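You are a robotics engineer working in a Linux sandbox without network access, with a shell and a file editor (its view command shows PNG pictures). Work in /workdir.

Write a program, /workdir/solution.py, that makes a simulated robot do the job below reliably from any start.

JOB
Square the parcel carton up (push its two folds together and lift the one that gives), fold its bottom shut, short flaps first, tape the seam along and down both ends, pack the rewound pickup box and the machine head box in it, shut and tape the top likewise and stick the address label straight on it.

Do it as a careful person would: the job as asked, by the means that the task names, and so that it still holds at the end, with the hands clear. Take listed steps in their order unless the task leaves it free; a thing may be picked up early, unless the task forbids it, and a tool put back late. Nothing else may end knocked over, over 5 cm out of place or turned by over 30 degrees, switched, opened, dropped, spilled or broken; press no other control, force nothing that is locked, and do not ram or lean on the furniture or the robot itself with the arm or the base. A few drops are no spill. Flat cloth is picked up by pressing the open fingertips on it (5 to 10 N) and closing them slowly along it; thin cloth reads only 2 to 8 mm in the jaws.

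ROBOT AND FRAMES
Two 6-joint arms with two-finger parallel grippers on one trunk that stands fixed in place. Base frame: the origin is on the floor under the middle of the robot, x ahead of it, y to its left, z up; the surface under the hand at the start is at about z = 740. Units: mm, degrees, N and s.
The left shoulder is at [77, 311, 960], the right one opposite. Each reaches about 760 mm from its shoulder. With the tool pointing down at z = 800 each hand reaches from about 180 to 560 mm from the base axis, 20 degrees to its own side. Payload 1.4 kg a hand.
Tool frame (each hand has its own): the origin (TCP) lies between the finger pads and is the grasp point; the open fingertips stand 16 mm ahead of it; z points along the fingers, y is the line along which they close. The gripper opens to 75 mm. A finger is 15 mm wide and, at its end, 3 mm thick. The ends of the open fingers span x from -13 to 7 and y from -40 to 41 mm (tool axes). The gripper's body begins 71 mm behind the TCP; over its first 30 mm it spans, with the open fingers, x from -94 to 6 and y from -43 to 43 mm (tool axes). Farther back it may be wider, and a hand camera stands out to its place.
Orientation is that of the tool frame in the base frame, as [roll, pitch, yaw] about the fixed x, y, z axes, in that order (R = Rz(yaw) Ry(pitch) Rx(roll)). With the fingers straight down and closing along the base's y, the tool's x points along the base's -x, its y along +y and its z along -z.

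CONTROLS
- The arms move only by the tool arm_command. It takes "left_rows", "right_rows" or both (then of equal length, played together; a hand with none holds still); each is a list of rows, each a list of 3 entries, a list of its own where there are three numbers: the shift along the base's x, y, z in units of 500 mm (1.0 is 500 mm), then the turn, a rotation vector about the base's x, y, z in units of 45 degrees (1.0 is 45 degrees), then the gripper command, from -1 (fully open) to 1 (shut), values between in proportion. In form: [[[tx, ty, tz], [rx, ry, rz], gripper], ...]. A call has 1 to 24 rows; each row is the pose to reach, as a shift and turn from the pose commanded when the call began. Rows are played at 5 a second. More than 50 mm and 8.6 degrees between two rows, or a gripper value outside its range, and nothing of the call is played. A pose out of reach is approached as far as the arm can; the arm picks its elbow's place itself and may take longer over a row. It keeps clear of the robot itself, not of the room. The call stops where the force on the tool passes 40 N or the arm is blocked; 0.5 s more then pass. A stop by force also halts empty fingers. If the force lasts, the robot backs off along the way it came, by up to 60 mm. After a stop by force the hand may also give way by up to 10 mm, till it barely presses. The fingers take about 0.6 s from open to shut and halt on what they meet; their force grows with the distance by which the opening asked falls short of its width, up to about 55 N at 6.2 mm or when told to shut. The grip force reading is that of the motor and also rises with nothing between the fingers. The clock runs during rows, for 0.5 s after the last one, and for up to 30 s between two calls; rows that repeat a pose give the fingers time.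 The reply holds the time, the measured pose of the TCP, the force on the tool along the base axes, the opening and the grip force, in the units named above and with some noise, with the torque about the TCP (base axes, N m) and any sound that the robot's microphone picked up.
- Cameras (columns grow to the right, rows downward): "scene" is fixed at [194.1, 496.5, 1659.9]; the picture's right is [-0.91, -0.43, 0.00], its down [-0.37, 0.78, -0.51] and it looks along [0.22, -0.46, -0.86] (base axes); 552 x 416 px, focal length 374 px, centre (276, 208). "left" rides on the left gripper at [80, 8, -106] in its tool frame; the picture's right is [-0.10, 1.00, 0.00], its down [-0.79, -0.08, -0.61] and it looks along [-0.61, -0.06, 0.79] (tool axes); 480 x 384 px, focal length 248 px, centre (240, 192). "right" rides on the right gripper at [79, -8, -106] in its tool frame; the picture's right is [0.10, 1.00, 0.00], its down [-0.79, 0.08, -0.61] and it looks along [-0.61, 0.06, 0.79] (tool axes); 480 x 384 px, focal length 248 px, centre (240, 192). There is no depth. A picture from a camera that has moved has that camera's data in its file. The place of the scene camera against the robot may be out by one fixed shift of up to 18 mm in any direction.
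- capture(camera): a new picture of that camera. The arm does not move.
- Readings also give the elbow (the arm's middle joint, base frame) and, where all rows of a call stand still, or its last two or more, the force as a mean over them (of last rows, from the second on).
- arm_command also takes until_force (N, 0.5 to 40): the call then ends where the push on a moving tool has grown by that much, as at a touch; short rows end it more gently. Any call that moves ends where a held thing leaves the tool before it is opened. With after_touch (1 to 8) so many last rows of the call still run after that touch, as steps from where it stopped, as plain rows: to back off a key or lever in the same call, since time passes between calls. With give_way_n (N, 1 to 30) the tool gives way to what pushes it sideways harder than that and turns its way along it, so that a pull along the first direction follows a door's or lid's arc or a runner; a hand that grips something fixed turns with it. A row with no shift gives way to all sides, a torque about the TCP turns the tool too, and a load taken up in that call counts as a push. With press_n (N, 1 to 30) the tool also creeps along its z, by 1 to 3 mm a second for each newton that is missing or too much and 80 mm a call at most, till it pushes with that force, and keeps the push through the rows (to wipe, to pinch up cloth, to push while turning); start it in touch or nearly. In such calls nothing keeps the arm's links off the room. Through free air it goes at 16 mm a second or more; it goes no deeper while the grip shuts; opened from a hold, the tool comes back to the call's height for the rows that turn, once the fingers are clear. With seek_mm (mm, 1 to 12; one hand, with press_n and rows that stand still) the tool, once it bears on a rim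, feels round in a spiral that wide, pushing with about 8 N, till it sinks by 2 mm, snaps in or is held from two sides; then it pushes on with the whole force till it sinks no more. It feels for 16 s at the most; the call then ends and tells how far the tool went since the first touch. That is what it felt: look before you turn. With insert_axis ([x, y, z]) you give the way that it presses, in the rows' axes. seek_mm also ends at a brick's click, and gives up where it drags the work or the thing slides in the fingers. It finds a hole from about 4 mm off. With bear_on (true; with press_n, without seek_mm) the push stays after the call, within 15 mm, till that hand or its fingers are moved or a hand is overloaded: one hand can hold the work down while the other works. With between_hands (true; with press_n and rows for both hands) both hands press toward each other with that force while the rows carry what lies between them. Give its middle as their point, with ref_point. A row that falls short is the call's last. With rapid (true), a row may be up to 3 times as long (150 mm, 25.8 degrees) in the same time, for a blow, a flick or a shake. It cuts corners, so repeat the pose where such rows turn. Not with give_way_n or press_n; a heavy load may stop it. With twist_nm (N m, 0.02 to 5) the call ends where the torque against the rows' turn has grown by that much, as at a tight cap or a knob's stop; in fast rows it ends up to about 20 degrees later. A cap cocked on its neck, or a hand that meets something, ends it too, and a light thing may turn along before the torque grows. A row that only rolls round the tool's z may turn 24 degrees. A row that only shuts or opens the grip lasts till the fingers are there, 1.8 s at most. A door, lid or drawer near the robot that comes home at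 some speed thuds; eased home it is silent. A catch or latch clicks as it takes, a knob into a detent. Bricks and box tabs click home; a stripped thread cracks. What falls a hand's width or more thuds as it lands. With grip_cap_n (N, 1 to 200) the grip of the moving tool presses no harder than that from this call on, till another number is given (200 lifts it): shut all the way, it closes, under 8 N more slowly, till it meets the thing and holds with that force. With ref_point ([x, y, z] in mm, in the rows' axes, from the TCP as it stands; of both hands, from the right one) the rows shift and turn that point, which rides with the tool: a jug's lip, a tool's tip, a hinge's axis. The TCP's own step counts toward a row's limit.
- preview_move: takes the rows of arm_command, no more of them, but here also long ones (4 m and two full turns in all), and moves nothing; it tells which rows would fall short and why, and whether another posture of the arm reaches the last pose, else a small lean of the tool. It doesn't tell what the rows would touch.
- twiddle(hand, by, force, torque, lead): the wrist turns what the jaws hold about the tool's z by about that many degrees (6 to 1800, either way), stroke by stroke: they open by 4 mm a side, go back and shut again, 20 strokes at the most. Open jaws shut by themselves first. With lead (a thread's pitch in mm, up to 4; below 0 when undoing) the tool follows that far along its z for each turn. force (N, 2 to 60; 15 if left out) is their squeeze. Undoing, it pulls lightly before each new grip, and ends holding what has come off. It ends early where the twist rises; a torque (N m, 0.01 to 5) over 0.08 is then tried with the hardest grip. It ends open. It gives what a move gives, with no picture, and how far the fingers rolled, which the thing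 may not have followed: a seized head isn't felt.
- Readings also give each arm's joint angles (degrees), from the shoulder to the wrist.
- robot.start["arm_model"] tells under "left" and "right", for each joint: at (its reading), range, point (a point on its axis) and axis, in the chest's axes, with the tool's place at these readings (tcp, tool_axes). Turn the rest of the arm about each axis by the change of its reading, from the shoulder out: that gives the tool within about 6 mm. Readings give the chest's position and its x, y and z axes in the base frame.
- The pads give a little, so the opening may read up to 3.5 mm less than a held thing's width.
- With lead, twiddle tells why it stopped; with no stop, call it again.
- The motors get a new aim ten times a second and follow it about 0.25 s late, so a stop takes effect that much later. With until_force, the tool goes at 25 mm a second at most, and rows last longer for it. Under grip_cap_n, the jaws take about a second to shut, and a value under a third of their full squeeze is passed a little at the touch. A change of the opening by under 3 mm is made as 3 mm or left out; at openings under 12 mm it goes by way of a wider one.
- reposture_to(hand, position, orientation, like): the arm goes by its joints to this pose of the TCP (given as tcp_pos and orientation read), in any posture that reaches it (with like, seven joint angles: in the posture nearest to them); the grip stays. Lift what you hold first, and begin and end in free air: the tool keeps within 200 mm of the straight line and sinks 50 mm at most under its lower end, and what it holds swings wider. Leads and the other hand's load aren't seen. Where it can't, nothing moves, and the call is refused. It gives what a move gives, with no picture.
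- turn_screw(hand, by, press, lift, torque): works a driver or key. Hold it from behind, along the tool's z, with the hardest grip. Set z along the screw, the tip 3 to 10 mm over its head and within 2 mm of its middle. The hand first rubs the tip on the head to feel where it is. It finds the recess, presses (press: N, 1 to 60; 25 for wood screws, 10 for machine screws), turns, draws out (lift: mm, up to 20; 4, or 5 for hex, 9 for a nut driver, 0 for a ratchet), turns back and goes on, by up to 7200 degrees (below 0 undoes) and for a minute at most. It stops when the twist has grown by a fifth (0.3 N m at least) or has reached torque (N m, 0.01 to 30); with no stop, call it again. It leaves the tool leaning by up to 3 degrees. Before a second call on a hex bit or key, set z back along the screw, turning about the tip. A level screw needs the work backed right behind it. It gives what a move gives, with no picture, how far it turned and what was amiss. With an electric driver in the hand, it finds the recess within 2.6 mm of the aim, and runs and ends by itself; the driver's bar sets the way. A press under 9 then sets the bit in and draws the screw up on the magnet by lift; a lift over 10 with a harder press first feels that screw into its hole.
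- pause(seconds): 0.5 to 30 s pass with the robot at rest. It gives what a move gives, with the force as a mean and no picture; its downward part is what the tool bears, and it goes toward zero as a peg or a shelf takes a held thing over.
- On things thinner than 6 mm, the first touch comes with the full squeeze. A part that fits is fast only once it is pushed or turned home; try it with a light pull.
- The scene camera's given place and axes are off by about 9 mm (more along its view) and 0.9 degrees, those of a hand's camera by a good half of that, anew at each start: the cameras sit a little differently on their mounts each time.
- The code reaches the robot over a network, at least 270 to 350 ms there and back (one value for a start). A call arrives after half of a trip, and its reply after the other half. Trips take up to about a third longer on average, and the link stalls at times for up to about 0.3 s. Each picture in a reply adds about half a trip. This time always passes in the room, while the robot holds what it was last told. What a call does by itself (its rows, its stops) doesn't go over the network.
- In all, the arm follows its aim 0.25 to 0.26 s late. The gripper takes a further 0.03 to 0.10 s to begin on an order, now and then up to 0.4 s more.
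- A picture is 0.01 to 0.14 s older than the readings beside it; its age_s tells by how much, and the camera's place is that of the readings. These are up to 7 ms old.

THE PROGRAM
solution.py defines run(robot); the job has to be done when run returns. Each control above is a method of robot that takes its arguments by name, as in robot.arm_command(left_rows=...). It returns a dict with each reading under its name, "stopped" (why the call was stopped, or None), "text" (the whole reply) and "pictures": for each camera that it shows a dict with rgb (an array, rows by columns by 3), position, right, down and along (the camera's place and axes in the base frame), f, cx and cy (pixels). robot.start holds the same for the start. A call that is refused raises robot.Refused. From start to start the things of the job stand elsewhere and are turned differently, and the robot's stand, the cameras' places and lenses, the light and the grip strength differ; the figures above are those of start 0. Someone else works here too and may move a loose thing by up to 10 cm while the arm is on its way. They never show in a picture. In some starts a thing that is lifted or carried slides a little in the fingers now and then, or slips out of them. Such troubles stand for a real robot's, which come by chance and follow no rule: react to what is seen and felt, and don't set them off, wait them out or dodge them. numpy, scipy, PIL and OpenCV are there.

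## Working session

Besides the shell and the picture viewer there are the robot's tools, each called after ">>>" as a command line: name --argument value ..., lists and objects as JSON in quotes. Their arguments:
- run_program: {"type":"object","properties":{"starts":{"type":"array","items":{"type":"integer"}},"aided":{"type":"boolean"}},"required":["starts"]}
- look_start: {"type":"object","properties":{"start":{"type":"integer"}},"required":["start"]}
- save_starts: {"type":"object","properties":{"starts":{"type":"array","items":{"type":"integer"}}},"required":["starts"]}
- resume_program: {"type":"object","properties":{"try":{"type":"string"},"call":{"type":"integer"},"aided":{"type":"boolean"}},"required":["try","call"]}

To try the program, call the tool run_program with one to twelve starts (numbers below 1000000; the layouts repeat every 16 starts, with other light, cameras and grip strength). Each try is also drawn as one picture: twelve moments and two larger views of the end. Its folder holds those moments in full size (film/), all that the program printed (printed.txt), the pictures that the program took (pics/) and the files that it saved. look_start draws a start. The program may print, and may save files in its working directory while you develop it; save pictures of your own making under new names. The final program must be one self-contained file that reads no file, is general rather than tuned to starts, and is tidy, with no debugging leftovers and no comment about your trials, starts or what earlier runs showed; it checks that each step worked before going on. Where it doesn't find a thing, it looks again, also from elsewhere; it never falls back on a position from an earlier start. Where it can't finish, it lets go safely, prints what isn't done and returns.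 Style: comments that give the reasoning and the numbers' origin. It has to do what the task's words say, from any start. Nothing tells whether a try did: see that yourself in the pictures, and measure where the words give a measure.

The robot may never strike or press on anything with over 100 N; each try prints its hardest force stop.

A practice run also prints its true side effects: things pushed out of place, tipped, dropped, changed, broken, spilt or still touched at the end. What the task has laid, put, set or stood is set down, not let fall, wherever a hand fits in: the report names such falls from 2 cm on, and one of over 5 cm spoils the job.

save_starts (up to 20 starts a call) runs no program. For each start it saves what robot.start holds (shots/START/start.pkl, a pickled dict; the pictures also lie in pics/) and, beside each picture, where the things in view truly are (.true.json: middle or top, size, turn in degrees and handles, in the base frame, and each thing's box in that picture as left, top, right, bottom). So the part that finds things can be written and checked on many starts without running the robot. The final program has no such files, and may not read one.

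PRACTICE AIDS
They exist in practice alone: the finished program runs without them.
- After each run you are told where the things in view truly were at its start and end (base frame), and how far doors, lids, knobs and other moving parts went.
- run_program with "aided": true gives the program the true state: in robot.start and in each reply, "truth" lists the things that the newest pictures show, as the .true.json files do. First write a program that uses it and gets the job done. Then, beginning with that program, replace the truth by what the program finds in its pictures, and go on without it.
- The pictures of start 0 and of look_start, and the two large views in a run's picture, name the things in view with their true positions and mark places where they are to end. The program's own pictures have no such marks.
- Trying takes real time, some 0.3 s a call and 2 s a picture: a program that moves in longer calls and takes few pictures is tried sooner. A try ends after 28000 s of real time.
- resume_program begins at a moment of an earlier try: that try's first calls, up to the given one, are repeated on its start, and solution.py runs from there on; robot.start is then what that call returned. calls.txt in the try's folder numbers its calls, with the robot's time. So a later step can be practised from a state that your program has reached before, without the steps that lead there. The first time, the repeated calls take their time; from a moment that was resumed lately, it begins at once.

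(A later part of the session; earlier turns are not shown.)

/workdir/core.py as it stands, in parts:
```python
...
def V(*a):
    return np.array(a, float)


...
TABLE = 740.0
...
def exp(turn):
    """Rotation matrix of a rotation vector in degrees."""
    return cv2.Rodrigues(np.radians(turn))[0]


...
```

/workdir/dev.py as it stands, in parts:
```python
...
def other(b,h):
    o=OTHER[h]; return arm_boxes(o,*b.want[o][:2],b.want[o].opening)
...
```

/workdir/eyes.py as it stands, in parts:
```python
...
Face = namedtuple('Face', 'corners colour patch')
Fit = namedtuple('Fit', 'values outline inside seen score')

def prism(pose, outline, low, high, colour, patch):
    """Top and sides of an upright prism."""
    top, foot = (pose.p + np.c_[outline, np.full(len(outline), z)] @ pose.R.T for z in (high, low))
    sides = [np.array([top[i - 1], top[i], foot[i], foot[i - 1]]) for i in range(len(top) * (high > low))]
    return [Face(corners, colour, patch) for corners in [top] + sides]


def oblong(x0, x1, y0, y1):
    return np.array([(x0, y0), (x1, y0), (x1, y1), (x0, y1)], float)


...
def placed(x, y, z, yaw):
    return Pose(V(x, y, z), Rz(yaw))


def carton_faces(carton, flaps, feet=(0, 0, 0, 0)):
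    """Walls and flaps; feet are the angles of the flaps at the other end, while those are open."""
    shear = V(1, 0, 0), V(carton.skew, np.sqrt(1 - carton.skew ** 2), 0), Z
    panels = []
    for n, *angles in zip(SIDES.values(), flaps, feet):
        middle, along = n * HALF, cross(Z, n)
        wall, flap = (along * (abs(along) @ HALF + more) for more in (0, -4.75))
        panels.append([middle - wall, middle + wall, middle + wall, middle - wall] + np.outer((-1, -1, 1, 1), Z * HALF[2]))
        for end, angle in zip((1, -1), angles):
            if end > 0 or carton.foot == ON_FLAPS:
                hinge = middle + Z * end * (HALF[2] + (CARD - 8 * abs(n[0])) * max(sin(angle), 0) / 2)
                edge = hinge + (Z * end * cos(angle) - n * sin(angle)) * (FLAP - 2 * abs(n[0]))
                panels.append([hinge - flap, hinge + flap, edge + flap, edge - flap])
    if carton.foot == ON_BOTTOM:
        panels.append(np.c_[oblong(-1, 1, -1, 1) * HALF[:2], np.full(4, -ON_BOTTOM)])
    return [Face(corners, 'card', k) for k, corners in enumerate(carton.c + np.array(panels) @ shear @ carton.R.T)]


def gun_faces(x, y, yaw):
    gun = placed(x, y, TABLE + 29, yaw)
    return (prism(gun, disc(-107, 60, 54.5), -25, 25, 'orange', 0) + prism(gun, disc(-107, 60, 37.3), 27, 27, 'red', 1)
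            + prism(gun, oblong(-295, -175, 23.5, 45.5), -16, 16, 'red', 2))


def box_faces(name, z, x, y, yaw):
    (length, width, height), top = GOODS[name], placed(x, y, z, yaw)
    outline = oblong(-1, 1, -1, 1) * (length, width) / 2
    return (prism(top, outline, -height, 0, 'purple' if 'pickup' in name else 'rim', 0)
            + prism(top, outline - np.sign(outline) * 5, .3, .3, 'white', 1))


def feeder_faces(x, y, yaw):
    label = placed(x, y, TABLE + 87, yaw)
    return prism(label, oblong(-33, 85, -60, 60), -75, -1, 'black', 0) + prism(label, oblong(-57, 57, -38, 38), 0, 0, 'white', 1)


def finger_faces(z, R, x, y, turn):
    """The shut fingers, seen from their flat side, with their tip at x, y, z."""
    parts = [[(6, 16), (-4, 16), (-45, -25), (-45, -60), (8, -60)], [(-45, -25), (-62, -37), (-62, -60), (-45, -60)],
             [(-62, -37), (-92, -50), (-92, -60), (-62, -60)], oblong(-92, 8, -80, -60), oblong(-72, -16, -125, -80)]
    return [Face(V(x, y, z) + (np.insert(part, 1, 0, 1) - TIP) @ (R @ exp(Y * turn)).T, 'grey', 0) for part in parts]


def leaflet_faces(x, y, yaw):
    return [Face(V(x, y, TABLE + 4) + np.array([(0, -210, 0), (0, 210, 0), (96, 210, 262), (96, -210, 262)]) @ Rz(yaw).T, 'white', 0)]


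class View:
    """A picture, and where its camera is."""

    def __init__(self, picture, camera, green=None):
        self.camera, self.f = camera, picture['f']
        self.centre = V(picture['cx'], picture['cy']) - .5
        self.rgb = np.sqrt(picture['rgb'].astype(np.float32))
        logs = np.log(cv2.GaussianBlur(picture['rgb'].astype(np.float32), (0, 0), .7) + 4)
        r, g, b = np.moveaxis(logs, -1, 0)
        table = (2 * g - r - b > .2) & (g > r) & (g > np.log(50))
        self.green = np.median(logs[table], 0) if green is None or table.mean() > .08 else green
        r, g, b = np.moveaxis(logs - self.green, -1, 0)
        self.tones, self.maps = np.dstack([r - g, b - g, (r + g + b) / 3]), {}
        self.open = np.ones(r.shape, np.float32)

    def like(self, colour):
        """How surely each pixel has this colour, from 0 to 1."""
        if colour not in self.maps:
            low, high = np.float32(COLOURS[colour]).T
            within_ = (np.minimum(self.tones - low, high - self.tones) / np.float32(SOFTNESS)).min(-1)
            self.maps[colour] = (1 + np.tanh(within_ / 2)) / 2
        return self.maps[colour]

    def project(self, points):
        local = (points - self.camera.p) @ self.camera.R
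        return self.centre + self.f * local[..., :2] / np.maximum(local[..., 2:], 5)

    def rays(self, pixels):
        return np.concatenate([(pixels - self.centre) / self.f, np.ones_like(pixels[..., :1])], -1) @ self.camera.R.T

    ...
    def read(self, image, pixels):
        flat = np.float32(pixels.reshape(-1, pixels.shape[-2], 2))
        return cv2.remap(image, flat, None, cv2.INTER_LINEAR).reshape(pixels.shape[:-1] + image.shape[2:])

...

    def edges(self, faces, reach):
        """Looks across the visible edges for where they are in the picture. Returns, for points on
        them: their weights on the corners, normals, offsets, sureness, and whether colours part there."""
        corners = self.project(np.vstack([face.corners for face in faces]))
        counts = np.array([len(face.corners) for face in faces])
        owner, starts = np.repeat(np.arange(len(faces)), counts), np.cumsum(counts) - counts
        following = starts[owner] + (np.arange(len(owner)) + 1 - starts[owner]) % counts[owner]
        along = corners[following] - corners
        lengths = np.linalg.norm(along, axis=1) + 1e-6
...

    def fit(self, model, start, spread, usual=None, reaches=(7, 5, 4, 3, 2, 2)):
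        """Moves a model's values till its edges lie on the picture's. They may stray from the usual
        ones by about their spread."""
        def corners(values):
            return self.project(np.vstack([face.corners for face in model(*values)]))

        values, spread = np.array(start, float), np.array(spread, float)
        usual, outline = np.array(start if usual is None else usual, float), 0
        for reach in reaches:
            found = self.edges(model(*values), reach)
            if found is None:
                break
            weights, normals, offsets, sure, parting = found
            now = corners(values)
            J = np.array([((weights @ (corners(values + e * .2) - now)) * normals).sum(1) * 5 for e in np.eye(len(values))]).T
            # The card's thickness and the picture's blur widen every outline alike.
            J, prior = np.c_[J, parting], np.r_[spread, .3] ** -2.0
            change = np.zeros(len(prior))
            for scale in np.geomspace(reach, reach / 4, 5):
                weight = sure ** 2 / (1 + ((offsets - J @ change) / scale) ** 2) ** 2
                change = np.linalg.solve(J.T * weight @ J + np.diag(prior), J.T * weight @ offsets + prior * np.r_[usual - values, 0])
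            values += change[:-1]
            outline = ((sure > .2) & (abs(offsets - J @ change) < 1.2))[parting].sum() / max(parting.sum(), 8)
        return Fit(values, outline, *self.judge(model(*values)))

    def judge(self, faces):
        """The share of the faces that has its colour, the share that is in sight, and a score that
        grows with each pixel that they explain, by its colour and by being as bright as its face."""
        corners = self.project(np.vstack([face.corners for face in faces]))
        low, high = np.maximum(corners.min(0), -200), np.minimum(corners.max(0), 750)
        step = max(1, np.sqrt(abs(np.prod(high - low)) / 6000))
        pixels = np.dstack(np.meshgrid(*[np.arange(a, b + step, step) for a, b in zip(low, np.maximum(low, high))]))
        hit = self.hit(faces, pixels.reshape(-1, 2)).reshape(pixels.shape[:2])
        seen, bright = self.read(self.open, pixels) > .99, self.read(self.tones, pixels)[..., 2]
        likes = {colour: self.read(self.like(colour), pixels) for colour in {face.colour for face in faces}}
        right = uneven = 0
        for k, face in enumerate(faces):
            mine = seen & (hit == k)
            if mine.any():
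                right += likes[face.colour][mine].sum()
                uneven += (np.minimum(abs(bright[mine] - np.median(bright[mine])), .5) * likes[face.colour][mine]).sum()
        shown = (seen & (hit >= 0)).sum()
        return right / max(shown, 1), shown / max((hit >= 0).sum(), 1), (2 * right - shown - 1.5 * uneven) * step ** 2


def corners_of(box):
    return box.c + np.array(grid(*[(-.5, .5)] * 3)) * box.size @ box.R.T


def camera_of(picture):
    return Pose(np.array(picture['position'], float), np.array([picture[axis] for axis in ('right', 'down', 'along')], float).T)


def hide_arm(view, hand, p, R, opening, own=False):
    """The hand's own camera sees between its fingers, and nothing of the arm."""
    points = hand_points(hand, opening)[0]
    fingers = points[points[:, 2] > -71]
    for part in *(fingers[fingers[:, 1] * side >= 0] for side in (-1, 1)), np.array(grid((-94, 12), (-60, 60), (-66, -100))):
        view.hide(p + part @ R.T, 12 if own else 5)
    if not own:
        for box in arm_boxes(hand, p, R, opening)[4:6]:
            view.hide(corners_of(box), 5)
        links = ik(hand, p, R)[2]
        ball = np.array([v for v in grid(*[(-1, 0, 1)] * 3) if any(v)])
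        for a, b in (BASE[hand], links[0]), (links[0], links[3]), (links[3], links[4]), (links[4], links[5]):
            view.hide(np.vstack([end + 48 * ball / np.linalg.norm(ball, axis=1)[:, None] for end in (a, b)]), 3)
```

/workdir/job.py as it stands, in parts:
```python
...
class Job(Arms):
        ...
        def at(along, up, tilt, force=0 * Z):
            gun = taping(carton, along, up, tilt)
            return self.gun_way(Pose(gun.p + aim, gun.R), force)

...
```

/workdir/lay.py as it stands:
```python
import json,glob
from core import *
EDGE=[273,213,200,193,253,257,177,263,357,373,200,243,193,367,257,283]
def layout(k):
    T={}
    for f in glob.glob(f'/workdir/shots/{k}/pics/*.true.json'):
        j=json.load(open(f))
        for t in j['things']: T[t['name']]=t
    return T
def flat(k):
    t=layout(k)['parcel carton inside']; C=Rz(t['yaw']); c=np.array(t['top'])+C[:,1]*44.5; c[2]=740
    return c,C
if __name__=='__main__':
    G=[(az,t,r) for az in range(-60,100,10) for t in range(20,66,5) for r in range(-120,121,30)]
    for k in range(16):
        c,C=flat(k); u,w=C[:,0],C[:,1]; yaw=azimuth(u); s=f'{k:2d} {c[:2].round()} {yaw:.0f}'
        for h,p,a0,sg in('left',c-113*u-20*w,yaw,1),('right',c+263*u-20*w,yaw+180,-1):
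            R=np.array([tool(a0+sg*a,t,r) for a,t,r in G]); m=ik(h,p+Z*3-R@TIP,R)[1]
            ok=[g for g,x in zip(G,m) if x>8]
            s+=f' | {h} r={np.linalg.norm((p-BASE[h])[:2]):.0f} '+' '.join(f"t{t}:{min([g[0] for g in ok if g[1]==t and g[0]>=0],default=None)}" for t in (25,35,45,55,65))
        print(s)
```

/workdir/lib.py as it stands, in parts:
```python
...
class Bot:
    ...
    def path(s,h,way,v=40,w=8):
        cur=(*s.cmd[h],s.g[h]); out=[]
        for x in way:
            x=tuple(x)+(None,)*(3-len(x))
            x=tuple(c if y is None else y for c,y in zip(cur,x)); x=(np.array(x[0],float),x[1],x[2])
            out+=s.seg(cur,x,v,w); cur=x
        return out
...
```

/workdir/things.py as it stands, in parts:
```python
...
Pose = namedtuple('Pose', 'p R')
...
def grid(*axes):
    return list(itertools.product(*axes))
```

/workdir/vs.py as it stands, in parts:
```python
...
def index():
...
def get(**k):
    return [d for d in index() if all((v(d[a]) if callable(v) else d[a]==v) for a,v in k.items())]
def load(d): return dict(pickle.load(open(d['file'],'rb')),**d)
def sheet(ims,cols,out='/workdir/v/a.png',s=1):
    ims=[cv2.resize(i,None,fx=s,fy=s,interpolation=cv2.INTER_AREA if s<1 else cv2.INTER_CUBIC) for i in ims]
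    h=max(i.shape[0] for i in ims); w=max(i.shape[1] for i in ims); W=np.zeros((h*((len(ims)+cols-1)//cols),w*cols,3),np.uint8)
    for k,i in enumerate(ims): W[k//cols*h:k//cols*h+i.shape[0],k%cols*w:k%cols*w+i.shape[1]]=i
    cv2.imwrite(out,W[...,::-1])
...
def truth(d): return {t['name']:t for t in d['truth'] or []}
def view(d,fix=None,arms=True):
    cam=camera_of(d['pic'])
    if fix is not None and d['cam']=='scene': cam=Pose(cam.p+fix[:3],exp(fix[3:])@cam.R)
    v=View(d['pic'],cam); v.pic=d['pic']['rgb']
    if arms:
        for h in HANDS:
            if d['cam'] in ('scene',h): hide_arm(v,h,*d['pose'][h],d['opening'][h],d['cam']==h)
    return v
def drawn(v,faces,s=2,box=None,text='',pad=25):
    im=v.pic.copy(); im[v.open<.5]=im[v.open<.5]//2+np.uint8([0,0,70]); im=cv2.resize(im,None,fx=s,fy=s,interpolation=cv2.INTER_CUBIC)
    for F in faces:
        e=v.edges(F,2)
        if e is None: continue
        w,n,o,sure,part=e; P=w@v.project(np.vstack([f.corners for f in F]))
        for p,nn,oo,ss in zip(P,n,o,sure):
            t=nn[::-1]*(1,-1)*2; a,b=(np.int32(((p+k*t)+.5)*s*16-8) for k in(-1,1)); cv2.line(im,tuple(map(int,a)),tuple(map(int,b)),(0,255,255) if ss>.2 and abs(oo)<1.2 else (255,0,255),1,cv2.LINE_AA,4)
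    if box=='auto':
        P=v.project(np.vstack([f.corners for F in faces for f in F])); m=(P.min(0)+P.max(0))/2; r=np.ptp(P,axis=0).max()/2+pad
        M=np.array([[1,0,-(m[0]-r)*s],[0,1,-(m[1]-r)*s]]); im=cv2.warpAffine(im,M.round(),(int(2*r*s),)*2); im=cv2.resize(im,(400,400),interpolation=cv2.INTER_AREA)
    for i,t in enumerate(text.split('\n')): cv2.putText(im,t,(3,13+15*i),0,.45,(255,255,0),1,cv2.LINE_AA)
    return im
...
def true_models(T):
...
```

View /workdir/v/a.png

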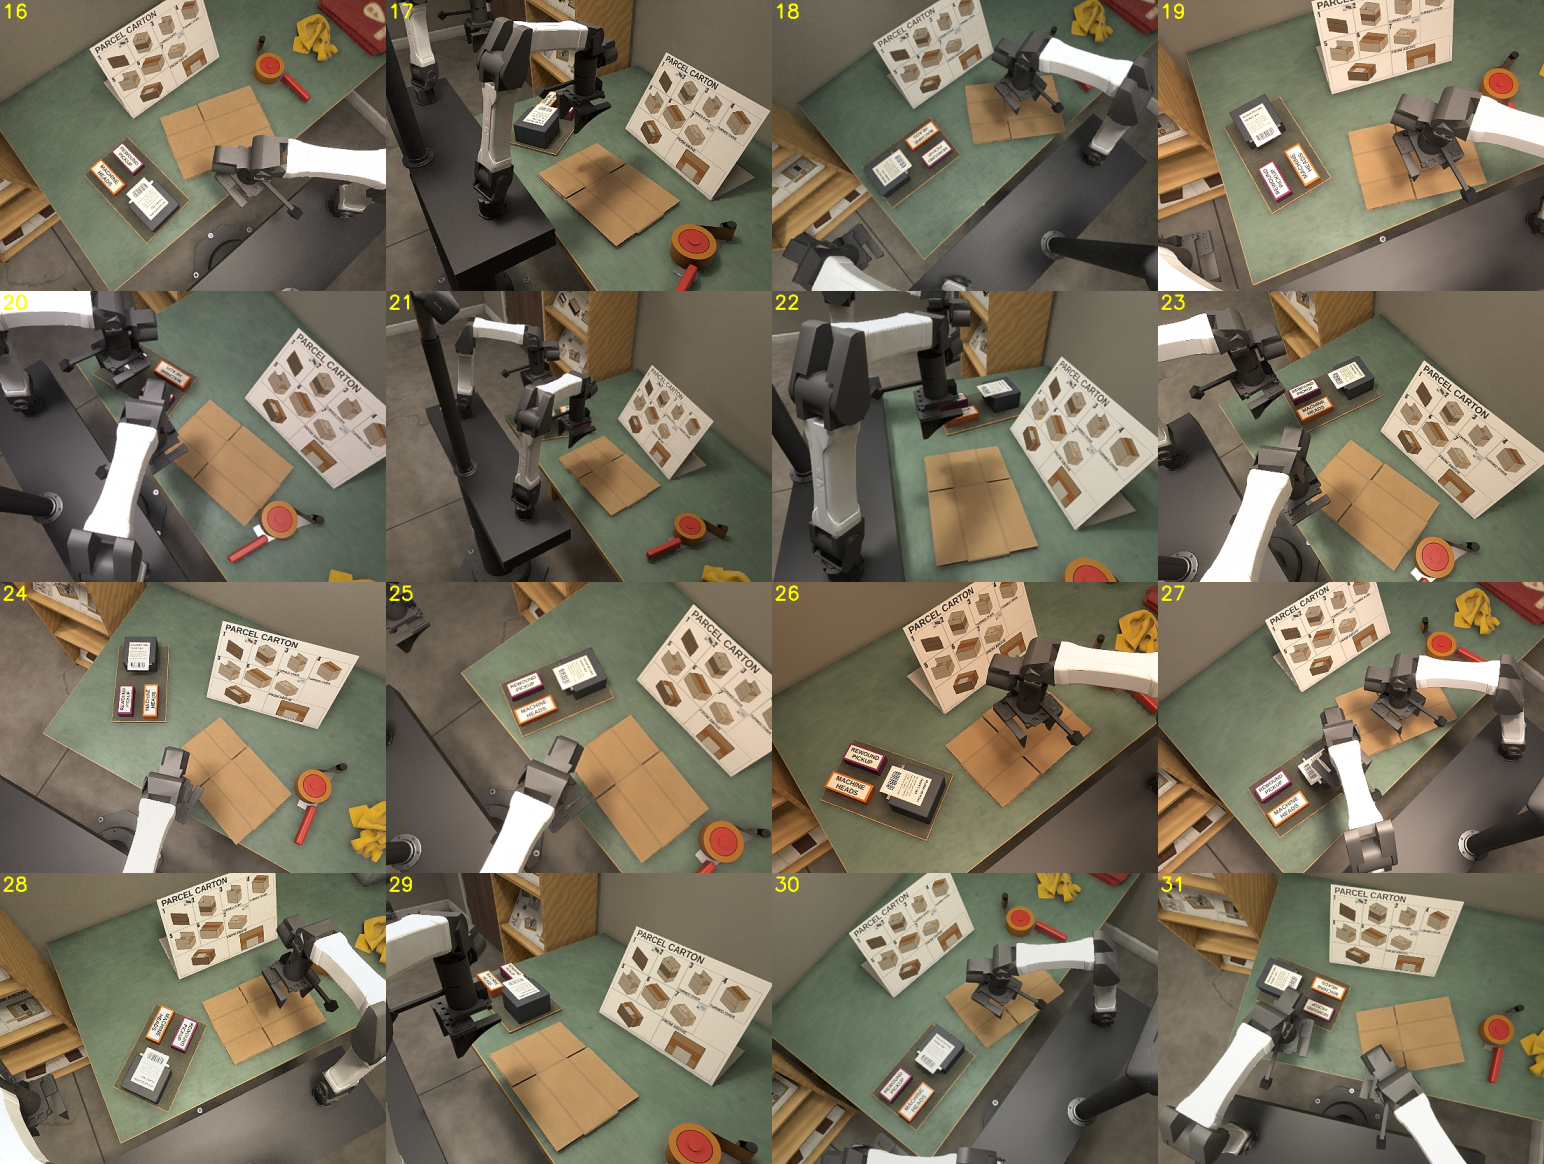

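```bash
cd /workdir; cp eyes.py old/eyes15a.py; python - <<'E'
import re
s=open('eyes.py').read()
a=s.index("    def fit(self, model"); b=s.index("    def judge(self")
s=s[:a]+s[b:]
s=s.replace('''    """A picture, and where its camera is."""

    def __init__(self, picture, camera, green=None):
        self.camera, self.f = camera, picture['f']
''','''    """A picture, and where its camera is. That may be off by about its slack, in mm and degrees."""

    def __init__(self, picture, slack, green=None, fix=np.zeros(6)):
        axes = np.array([picture[axis] for axis in ('right', 'down', 'along')], float).T
        self.told, self.slack, self.f = Pose(V(*picture['position']), axes), np.repeat(slack, 3), picture['f']
        self.usual = fix
        self.correct(fix)
        self.coarse = 2 if self.f < 300 else 1  # from near by, what the models leave out covers more pixels
''')
s=s.replace('''    def like(self, colour):''','''    def correct(self, fix):
        self.fix, self.camera = fix, Pose(self.told.p + fix[:3], exp(fix[3:]) @ self.told.R)

    def like(self, colour):''')
s=s.replace('''    def rays(self, pixels):''','''    def shows(self, faces):
        """Leaves out the faces that lie beside the picture or reach behind the camera."""
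        pixels = [self.project(face.corners) for face in faces]
        return [face for face, at in zip(faces, pixels) if (at.max(0) > -20).all() and (at.min(0) < 2 * self.centre + 20).all()
                and ((face.corners - self.camera.p) @ self.camera.R[:, 2]).min() > 15]

    def rays(self, pixels):''')
s=s.replace('''    def edges(self, faces, reach):''','''    def align(self, faces, reach=36):
        """Turns the camera so that the faces come to lie on their colours."""
        faces, step = self.shows(faces), 3
        size = np.int32(2 * self.centre / step) + 1
        pixels = np.dstack(np.meshgrid(*[(np.arange(n + 2 * reach // step) - reach // step) * float(step) for n in size]))
        hit = self.hit(faces, pixels.reshape(-1, 2)).reshape(pixels.shape[:2])
        colours, score = np.array([face.colour for face in faces] + ['']), 0
        for colour in set(colours) - {'', 'table'}:
            seen = ((self.like(colour) - .4) * self.open)[::step, ::step][:size[1], :size[0]]
            score = score + cv2.matchTemplate(np.float32(colours[hit] == colour), np.ascontiguousarray(seen), cv2.TM_CCORR)
        if np.ndim(score):
            shifts = np.dstack(np.meshgrid(*[np.arange(n) * step - reach for n in score.shape[::-1]]))
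            x, y = shifts.reshape(-1, 2)[np.argmax(score - (shifts ** 2).sum(-1) / 60)]
            self.correct(self.fix + np.r_[0, 0, 0, self.camera.R @ np.degrees(V(-y, x, 0) / self.f) * .8])

    def edges(self, faces, reach):''')
a=s.index("def corners_of(box)"); b=s.index("def hide_arm")
s=s[:a]+'''def fit(views, model, start, spread, usual=None, scenery=(), reaches=(7, 5, 4, 3, 2, 2)):
    """Moves a model's values, and the cameras, till the edges lie on those in the pictures. The values
    may stray from the usual ones by about their spread. The scenery stays where it is."""
    def corners(faces):
        return np.vstack([face.corners for face in faces])

    values, usual, n = np.array(start, float), np.array(start if usual is None else usual, float), len(start)
    # The card's thickness and a picture's blur widen every outline alike: that is a camera's seventh value.
    prior = np.concatenate([spread, *[np.r_[view.slack, .3 * view.coarse] for view in views]]) ** -2.0
    outline, error = 0, np.array(spread, float)
    for reach in reaches:
        own, rows = model(*values), []
        nudged = [model(*values + e * .2) for e in np.eye(n)]
        for k, view in enumerate(views):
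            shown = {id(face) for face in view.shows(own)}
            mine, rest = [i for i, face in enumerate(own) if id(face) in shown], view.shows(scenery)
            faces = [own[i] for i in mine] + rest
            found = view.edges(faces, reach * view.coarse) if faces else None
            if found is None:
                continue
            weights, normals, offsets, sure, parting = found
            points, now = corners(faces), view.project(corners(faces))
            moved = ([corners([other[i] for i in mine] + rest) for other in nudged] + [points - e * .2 for e in np.eye(3)]
                     + [view.camera.p + (points - view.camera.p) @ exp(e * .2) for e in np.eye(3)])
            J = np.zeros((len(offsets), len(prior)))
            J[:, np.r_[:n, n + 7 * k:n + 7 * k + 7]] = np.c_[
                np.array([((weights @ (view.project(P) - now)) * normals).sum(1) * 5 for P in moved]).T, parting]
            counts = parting & (weights[:, :sum(len(own[i].corners) for i in mine)].sum(1) > .5)
            rows.append((J / view.coarse, offsets / view.coarse, sure, counts))
        if not rows:
            break
        J, offsets, sure, counts = (np.concatenate(column) for column in zip(*rows))
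        back, change = np.concatenate([usual - values, *[np.r_[view.usual - view.fix, 0] for view in views]]), 0 * prior
        for scale in np.geomspace(reach, reach / 4, 5):
            weight = sure ** 2 / (1 + ((offsets - J @ change) / scale) ** 2) ** 2
            H = J.T * weight @ J + np.diag(prior)
            change = np.linalg.solve(H, J.T * weight @ offsets + prior * back)
        values += change[:n]
        for view, more in zip(views, change[n:].reshape(-1, 7)):
            view.correct(view.fix + more[:6])
        outline = ((sure > .2) & (abs(offsets - J @ change) < 1.2))[counts].sum() / max(counts.sum(), 8)
        error = np.sqrt(np.diag(np.linalg.inv(H)))[:n]
    right, shown, whole, score = np.sum([view.judge(model(*values), scenery) for view in views], 0)
    return Fit(values, error, outline, right / max(shown, 1), shown / max(whole, 1), score)


def corners_of(box):
    return box.c + np.array(grid(*[(-.5, .5)] * 3)) * box.size @ box.R.T


'''+s[b:]
a=s.index("    def judge(self"); b=s.index("def fit(views")
s=s[:a]+'''    def judge(self, faces, scenery=()):
        """Of the faces' area (mm2): what has their colour, what is in sight, all of it; and a score that
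        grows with each part that they explain, by its colour and by being as bright as its face."""
        faces = [face for face in faces if ((face.corners - self.camera.p) @ self.camera.R[:, 2]).min() > 15]
        if not faces:
            return np.zeros(4)
        points = np.vstack([face.corners for face in faces])
        low, high = (np.clip(end(self.project(points), 0), -200, 750) for end in (np.min, np.max))
        step = max(1, np.sqrt(np.prod(high - low) / 6000))
        pixels = np.dstack(np.meshgrid(*[np.arange(a, b + step, step) for a, b in zip(low, high)]))
        hit = self.hit(faces + self.shows(scenery), pixels.reshape(-1, 2)).reshape(pixels.shape[:2])
        seen, bright = self.read(self.open, pixels) > .99, self.read(self.tones, pixels)[..., 2]
        likes = {colour: self.read(self.like(colour), pixels) for colour in {face.colour for face in faces}}
        right = uneven = 0
        for k, face in enumerate(faces):
            mine = seen & (hit == k)
            if mine.any():
                right += likes[face.colour][mine].sum()
                uneven += (np.minimum(abs(bright[mine] - np.median(bright[mine])), .5) * likes[face.colour][mine]).sum()
        whole = (hit >= 0) & (hit < len(faces))
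        shown, size = (seen & whole).sum(), step * np.linalg.norm(points.mean(0) - self.camera.p) / self.f
        return V(right, shown, whole.sum(), 2 * right - shown - 1.5 * uneven) * size ** 2


'''+s[b:]
s=s.replace("'values outline inside seen score'","'values error outline inside seen score'")
s=s.replace("def leaflet_faces","""def board_faces(x, y, yaw):
    return prism(placed(x, y, TABLE, yaw), oblong(-160, 160, -100, 100), 0, 12, 'board', 'board')


def table_faces(edge):
    \"\"\"A strip along the table's near edge.\"\"\"
    return [Face(np.c_[oblong(edge, edge + 40, y, y + 100), np.full(4, TABLE)], 'table', 'table') for y in range(-600, 300, 100)]


def leaflet_faces""")
open('eyes.py','w').write(s)
v=open('vs.py').read()
v=v.replace('''    cam=camera_of(d['pic'])
    if fix is not None and d['cam']=='scene': cam=Pose(cam.p+fix[:3],exp(fix[3:])@cam.R)
    v=View(d['pic'],cam); v.pic=d['pic']['rgb']''','''    if d['cam']!='scene': v=View(d['pic'],(8,3))
    elif fix is None: v=View(d['pic'],(10,.6))
    else: v=View(d['pic'],(.1,.01),fix=fix)
    v.pic=d['pic']['rgb']''')
v=v.replace("        e=v.edges(F,2)","        F=v.shows(F); e=v.edges(F,2*v.coarse) if F else None").replace("abs(oo)<1.2","abs(oo)<1.2*v.coarse")
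open('vs.py','w').write(v)
E
grep -n "patches" eyes.py; python - <<'E'
import json,sys
sys.path.insert(0,'/workdir')
import lay
T=lay.layout(16)
for n,t in T.items(): print(n,{k:v for k,v in t.items() if k not in('name','box')} if 'flap' not in n and 'wall' not in n else '')
for k in range(16):
    T=lay.layout(k); T.update(lay.layout(k+16)); f=lay.flat(k+16)[0]
    print(k,lay.EDGE[k],f[:2].round(),[ (n[:6],T[n]['centre'][:2],T[n]['yaw']) for n in T if 'leaflet' in n or 'board' in n or 'gun' in n or 'cloth' in n or 'duster' in n])
E
```

```text
230:        patches, colours = (np.array([face[i] for face in faces] + [end]) for i, end in ((2, -1), (1, '')))
231:        keep = ((inner == owner[edge]) & (patches[inner] != patches[outer]) & (lengths[edge] > 3)
rewound pickup box {'centre': [609.0, 105.0, 772.0], 'size': [110.0, 52.0, 40.0], 'yaw': -174.0, 'tilt': 0, 'foot_top_z': [752.0, 792.0]}
parcel carton inside {'top': [478.0, -128.0, 818.0], 'size': [208.0, 138.0], 'yaw': -108.0}
machine head box {'centre': [600.0, 195.0, 769.0], 'size': [125.0, 50.0, 35.0], 'yaw': -174.0, 'tilt': 0, 'foot_top_z': [752.0, 787.0]}
address label {'centre': [450.0, 135.0, 827.0], 'size': [76.0, 114.0, 0.0], 'yaw': 96.0, 'tilt': 0, 'foot_top_z': [826.0, 828.0]}
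parcel carton front bottom flap 
parcel carton left bottom flap 
parcel carton back bottom flap 
label feeder {'centre': [424.0, 132.0, 789.0], 'size': [120.0, 118.0, 75.0], 'yaw': 96.0, 'tilt': 0, 'foot_top_z': [752.0, 827.0]}
parcel carton left wall 
parcel carton back wall 
olive work board {'centre': [517.0, 141.0, 746.0], 'size': [200.0, 320.0, 12.0], 'yaw': 96.0, 'tilt': 0, 'foot_top_z': [740.0, 752.0]}
parcel carton left top flap 
parcel carton front top flap 
0 273 [ 520. -142.] [('olive ', [517.0, 141.0], 96.0)]
1 213 [ 400. -219.] [('olive ', [428.0, 94.0], 126.0), ('carton', [738.0, -289.0], -91.0)]
2 200 [ 431. -222.] [('olive ', [498.0, 157.0], -4.0), ('red ta', [392.0, -568.0], -11.0), ('carton', [742.0, -201.0], -94.0)]
3 193 [375. -42.] [('olive ', [536.0, 271.0], -80.0), ('red ta', [434.0, -450.0], -22.0)]
4 253 [458. -96.] [('olive ', [425.0, 242.0], 21.0), ('red ta', [441.0, -420.0], -7.0)]
5 257 [ 462. -134.] [('olive ', [434.0, 165.0], 72.0)]
6 177 [381. -53.] [('olive ', [512.0, 260.0], -84.0), ('carton', [691.0, -92.0], -88.0)]
7 263 [463. -60.] [('olive ', [613.0, 270.0], -98.0), ('red ta', [482.0, -393.0], 6.0)]
8 357 [ 553. -251.] []
9 373 [ 550. -177.] []
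10 200 [404. -72.] [('carton', [722.0, -218.0], -85.0), ('olive ', [512.0, 246.0], 123.0)]
11 243 [ 462. -127.] [('olive ', [454.0, 218.0], 172.0)]
12 193 [ 388. -240.] [('olive ', [398.0, 73.0], 41.0), ('carton', [728.0, -310.0], -90.0), ('red ta', [428.0, -630.0], 0.0)]
13 367 [492. -21.] []
14 257 [ 409. -158.] [('olive ', [436.0, 182.0], 179.0)]
15 283 [468. -90.] [('olive ', [576.0, 270.0], -10.0)]
```

```bash
cd /workdir; python - <<'E'
s=open('eyes.py').read()
s=s.replace("patches, colours = (np.array([face[i] for face in faces] + [end]) for i, end in ((2, -1), (1, '')))","colours, patches = (np.array([face[i] for face in faces] + ['']) for i in (1, 2))")
s=s.replace("Face(corners, 'card', k)","Face(corners, 'card', f'panel {k}')")
s=s.replace("'orange', 0)","'orange', 'roll')").replace("27, 27, 'red', 1)","27, 27, 'red', 'hub')").replace("'red', 2)","'red', 'handle')")
s=s.replace("else 'rim', 0)","else 'rim', name)").replace(".3, .3, 'white', 1)",".3, .3, 'white', name + ' tag')")
s=s.replace("'black', 0) + prism(label, oblong(-57, 57, -38, 38), 0, 0, 'white', 1)","'black', 'feeder')\n            + prism(label, oblong(-57, 57, -38, 38), 0, 0, 'white', 'label'))").replace("    return prism(label, oblong(-33","    return (prism(label, oblong(-33")
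s=s.replace("'grey', 0) for part","'grey', 'fingers') for part").replace("@ Rz(yaw).T, 'white', 0)]","@ Rz(yaw).T, 'white', 'leaflet')]")
open('eyes.py','w').write(s)
E
cat > v9.py <<'E'
from vs import *
import sys,time,lay,json
FIX=pickle.load(open('v/fix.pkl','rb'))
np.set_printoptions(precision=1,suppress=True,linewidth=200)
def runs():
    S={}
    for d in get(tag='board'): S[d['k']]=d['run']
    return S
if __name__=='__main__':
  ims=[];E=[]
  for k,r in sorted(runs().items()):
    D=[load(d) for d in get(run=r,k=k,step='survey') if d['tag'] in('survey','gun','flat','board') or d['tag'].startswith('fingers') and d['cam']!='scene']
    T={}
    for d in D: T.update(truth(d))
    M=true_models(T); F=[f for m,x in M.values() for f in m(*x)]+table_faces(lay.EDGE[k])
    if 'olive work board' in T: t=T['olive work board']; F+=board_faces(*t['centre'][:2],t['yaw']+90)
    for d in D[1:]:
        v=view(d); v.align(F); a=v.fix.copy()
        f=fit([v],lambda z:F,[0],[1],reaches=(8,6,4,3,2,2))
        print(k,d['tag'],d['cam'],'align',a[3:],'fix',v.fix,'out %.2f in %.2f'%(f.outline,f.inside),'z',round(v.told.p[2]),'el',round(np.degrees(np.arcsin(-v.told.R[2,2]))))if d['tag'][:4]!='fing' and k<6 else 0
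        E.append((k,d['cam']=='left',d['tag'][:4]=='fing',f.outline,*v.fix))
        if k in(2,9) and d['tag'][:4]!='fing': ims.append(drawn(v,[F],1,text=f"{k} {d['tag']}"))
  sheet(ims,3); E=np.array(E); pickle.dump(E,open('v/E.pkl','wb'))
  for h in 0,1:
    for g in 0,1:
        e=E[(E[:,1]==h)&(E[:,2]==g)&(E[:,3]>.4)]; print(h,g,len(e),'mean',e[:,4:].mean(0),'sd',e[:,4:].std(0))
E
time python v9.py
```

```text
0 gun right align [-0.4  0.4 -0.1] fix [-1.2  3.3 -3.  -1.4  0.2  1.4] out 0.66 in 0.85 z 1104 el 75
0 flat right align [-0.5  0.  -0.1] fix [-2.1 -3.5  3.9 -0.6 -0.4  0.9] out 0.58 in 0.88 z 1111 el 76
0 board left align [ 2.   0.1 -0.1] fix [ 0.9 -3.4 -4.   3.5 -0.  -2.2] out 0.86 in 0.86 z 1134 el 77
1 gun right align [ 2.1 -1.3  0.2] fix [ 2.2  0.4  7.1  2.1 -0.8  0.6] out 0.64 in 0.93 z 1103 el 75
1 flat right align [0.5 2.2 0.5] fix [-0.6 -4.1 -1.   0.9  2.5  0.7] out 0.51 in 0.99 z 1113 el 78
1 board left align [ 1.6 -1.6  0.3] fix [  5.3 -12.    4.4   4.3  -1.1  -3.3] out 0.88 in 0.88 z 1134 el 77
2 gun right align [ 1.9 -0.7  0.1] fix [ 3.1  1.   0.1  2.1  0.  -4.4] out 0.72 in 0.91 z 1104 el 75
2 flat right align [-2.5 -0.3 -0.2] fix [-5.1 -7.9  0.4 -1.3 -0.8 -4.6] out 0.71 in 0.98 z 1113 el 78
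2 board left align [ 0.5  1.1 -0.3] fix [  3.1   0.4 -11.2   0.3   1.3  -1. ] out 0.88 in 0.89 z 1136 el 77
3 gun right align [-1.1 -0.5  0.1] fix [ 0.3  2.2 -5.  -1.7 -1.   0.9] out 0.67 in 0.88 z 1104 el 75
3 flat right align [ 2.5 -0.1 -0.2] fix [-4.  -0.5 -4.2  2.2 -0.1 -0.2] out 0.75 in 0.95 z 1113 el 78
3 board left align [ 2.6  1.  -0.1] fix [ 1.5  2.1  6.1  2.9  1.5 -1.2] out 0.92 in 0.85 z 1135 el 77
4 gun right align [-2.5 -1.6  0.4] fix [-2.9 -1.1  5.1 -2.3 -2.  -0.4] out 0.72 in 0.91 z 1104 el 75
4 flat right align [-0.5 -1.7  0.2] fix [-5.3 -2.7  8.9 -0.  -2.9 -0.6] out 0.77 in 0.97 z 1114 el 75
4 board left align [ 4.2  2.1 -0.4] fix [ 8.4  0.1 -9.1  5.   3.3  0. ] out 0.88 in 0.87 z 1132 el 78
5 gun right align [2.3 2.6 0.8] fix [-2.8  2.4 -7.2  2.4  1.8 -1. ] out 0.71 in 0.85 z 1103 el 77
5 flat right align [-3.4  2.8  0.6] fix [ -0.7 -11.8  -6.3  -0.7   3.3  -0.8] out 0.61 in 0.99 z 1111 el 78
5 board left align [-1.7 -0.5  0.2] fix [-9.  -1.1  4.3 -1.9 -2.1  0.6] out 0.85 in 0.90 z 1136 el 77
0 0 32 mean [-0.7 -1.3 -1.5 -0.2 -0.1 -0.6] sd [2.4 3.6 5.1 1.4 1.4 1.8]
0 1 45 mean [-0.1 -5.7 -2.4  1.1 -0.4 -0.5] sd [3.6 5.5 4.  1.4 1.7 1. ]
1 0 16 mean [ 3.2 -1.1 -3.7  1.2  0.7 -0.2] sd [5.1 4.6 7.2 2.2 1.6 1.9]
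1 1 42 mean [ 2.8 -0.7 -1.3  0.8  0.9  0.1] sd [5.9 4.9 5.6 2.3 2.4 0.9]
real	0m22.190s
user	0m30.397s
sys	0m0.140s
```

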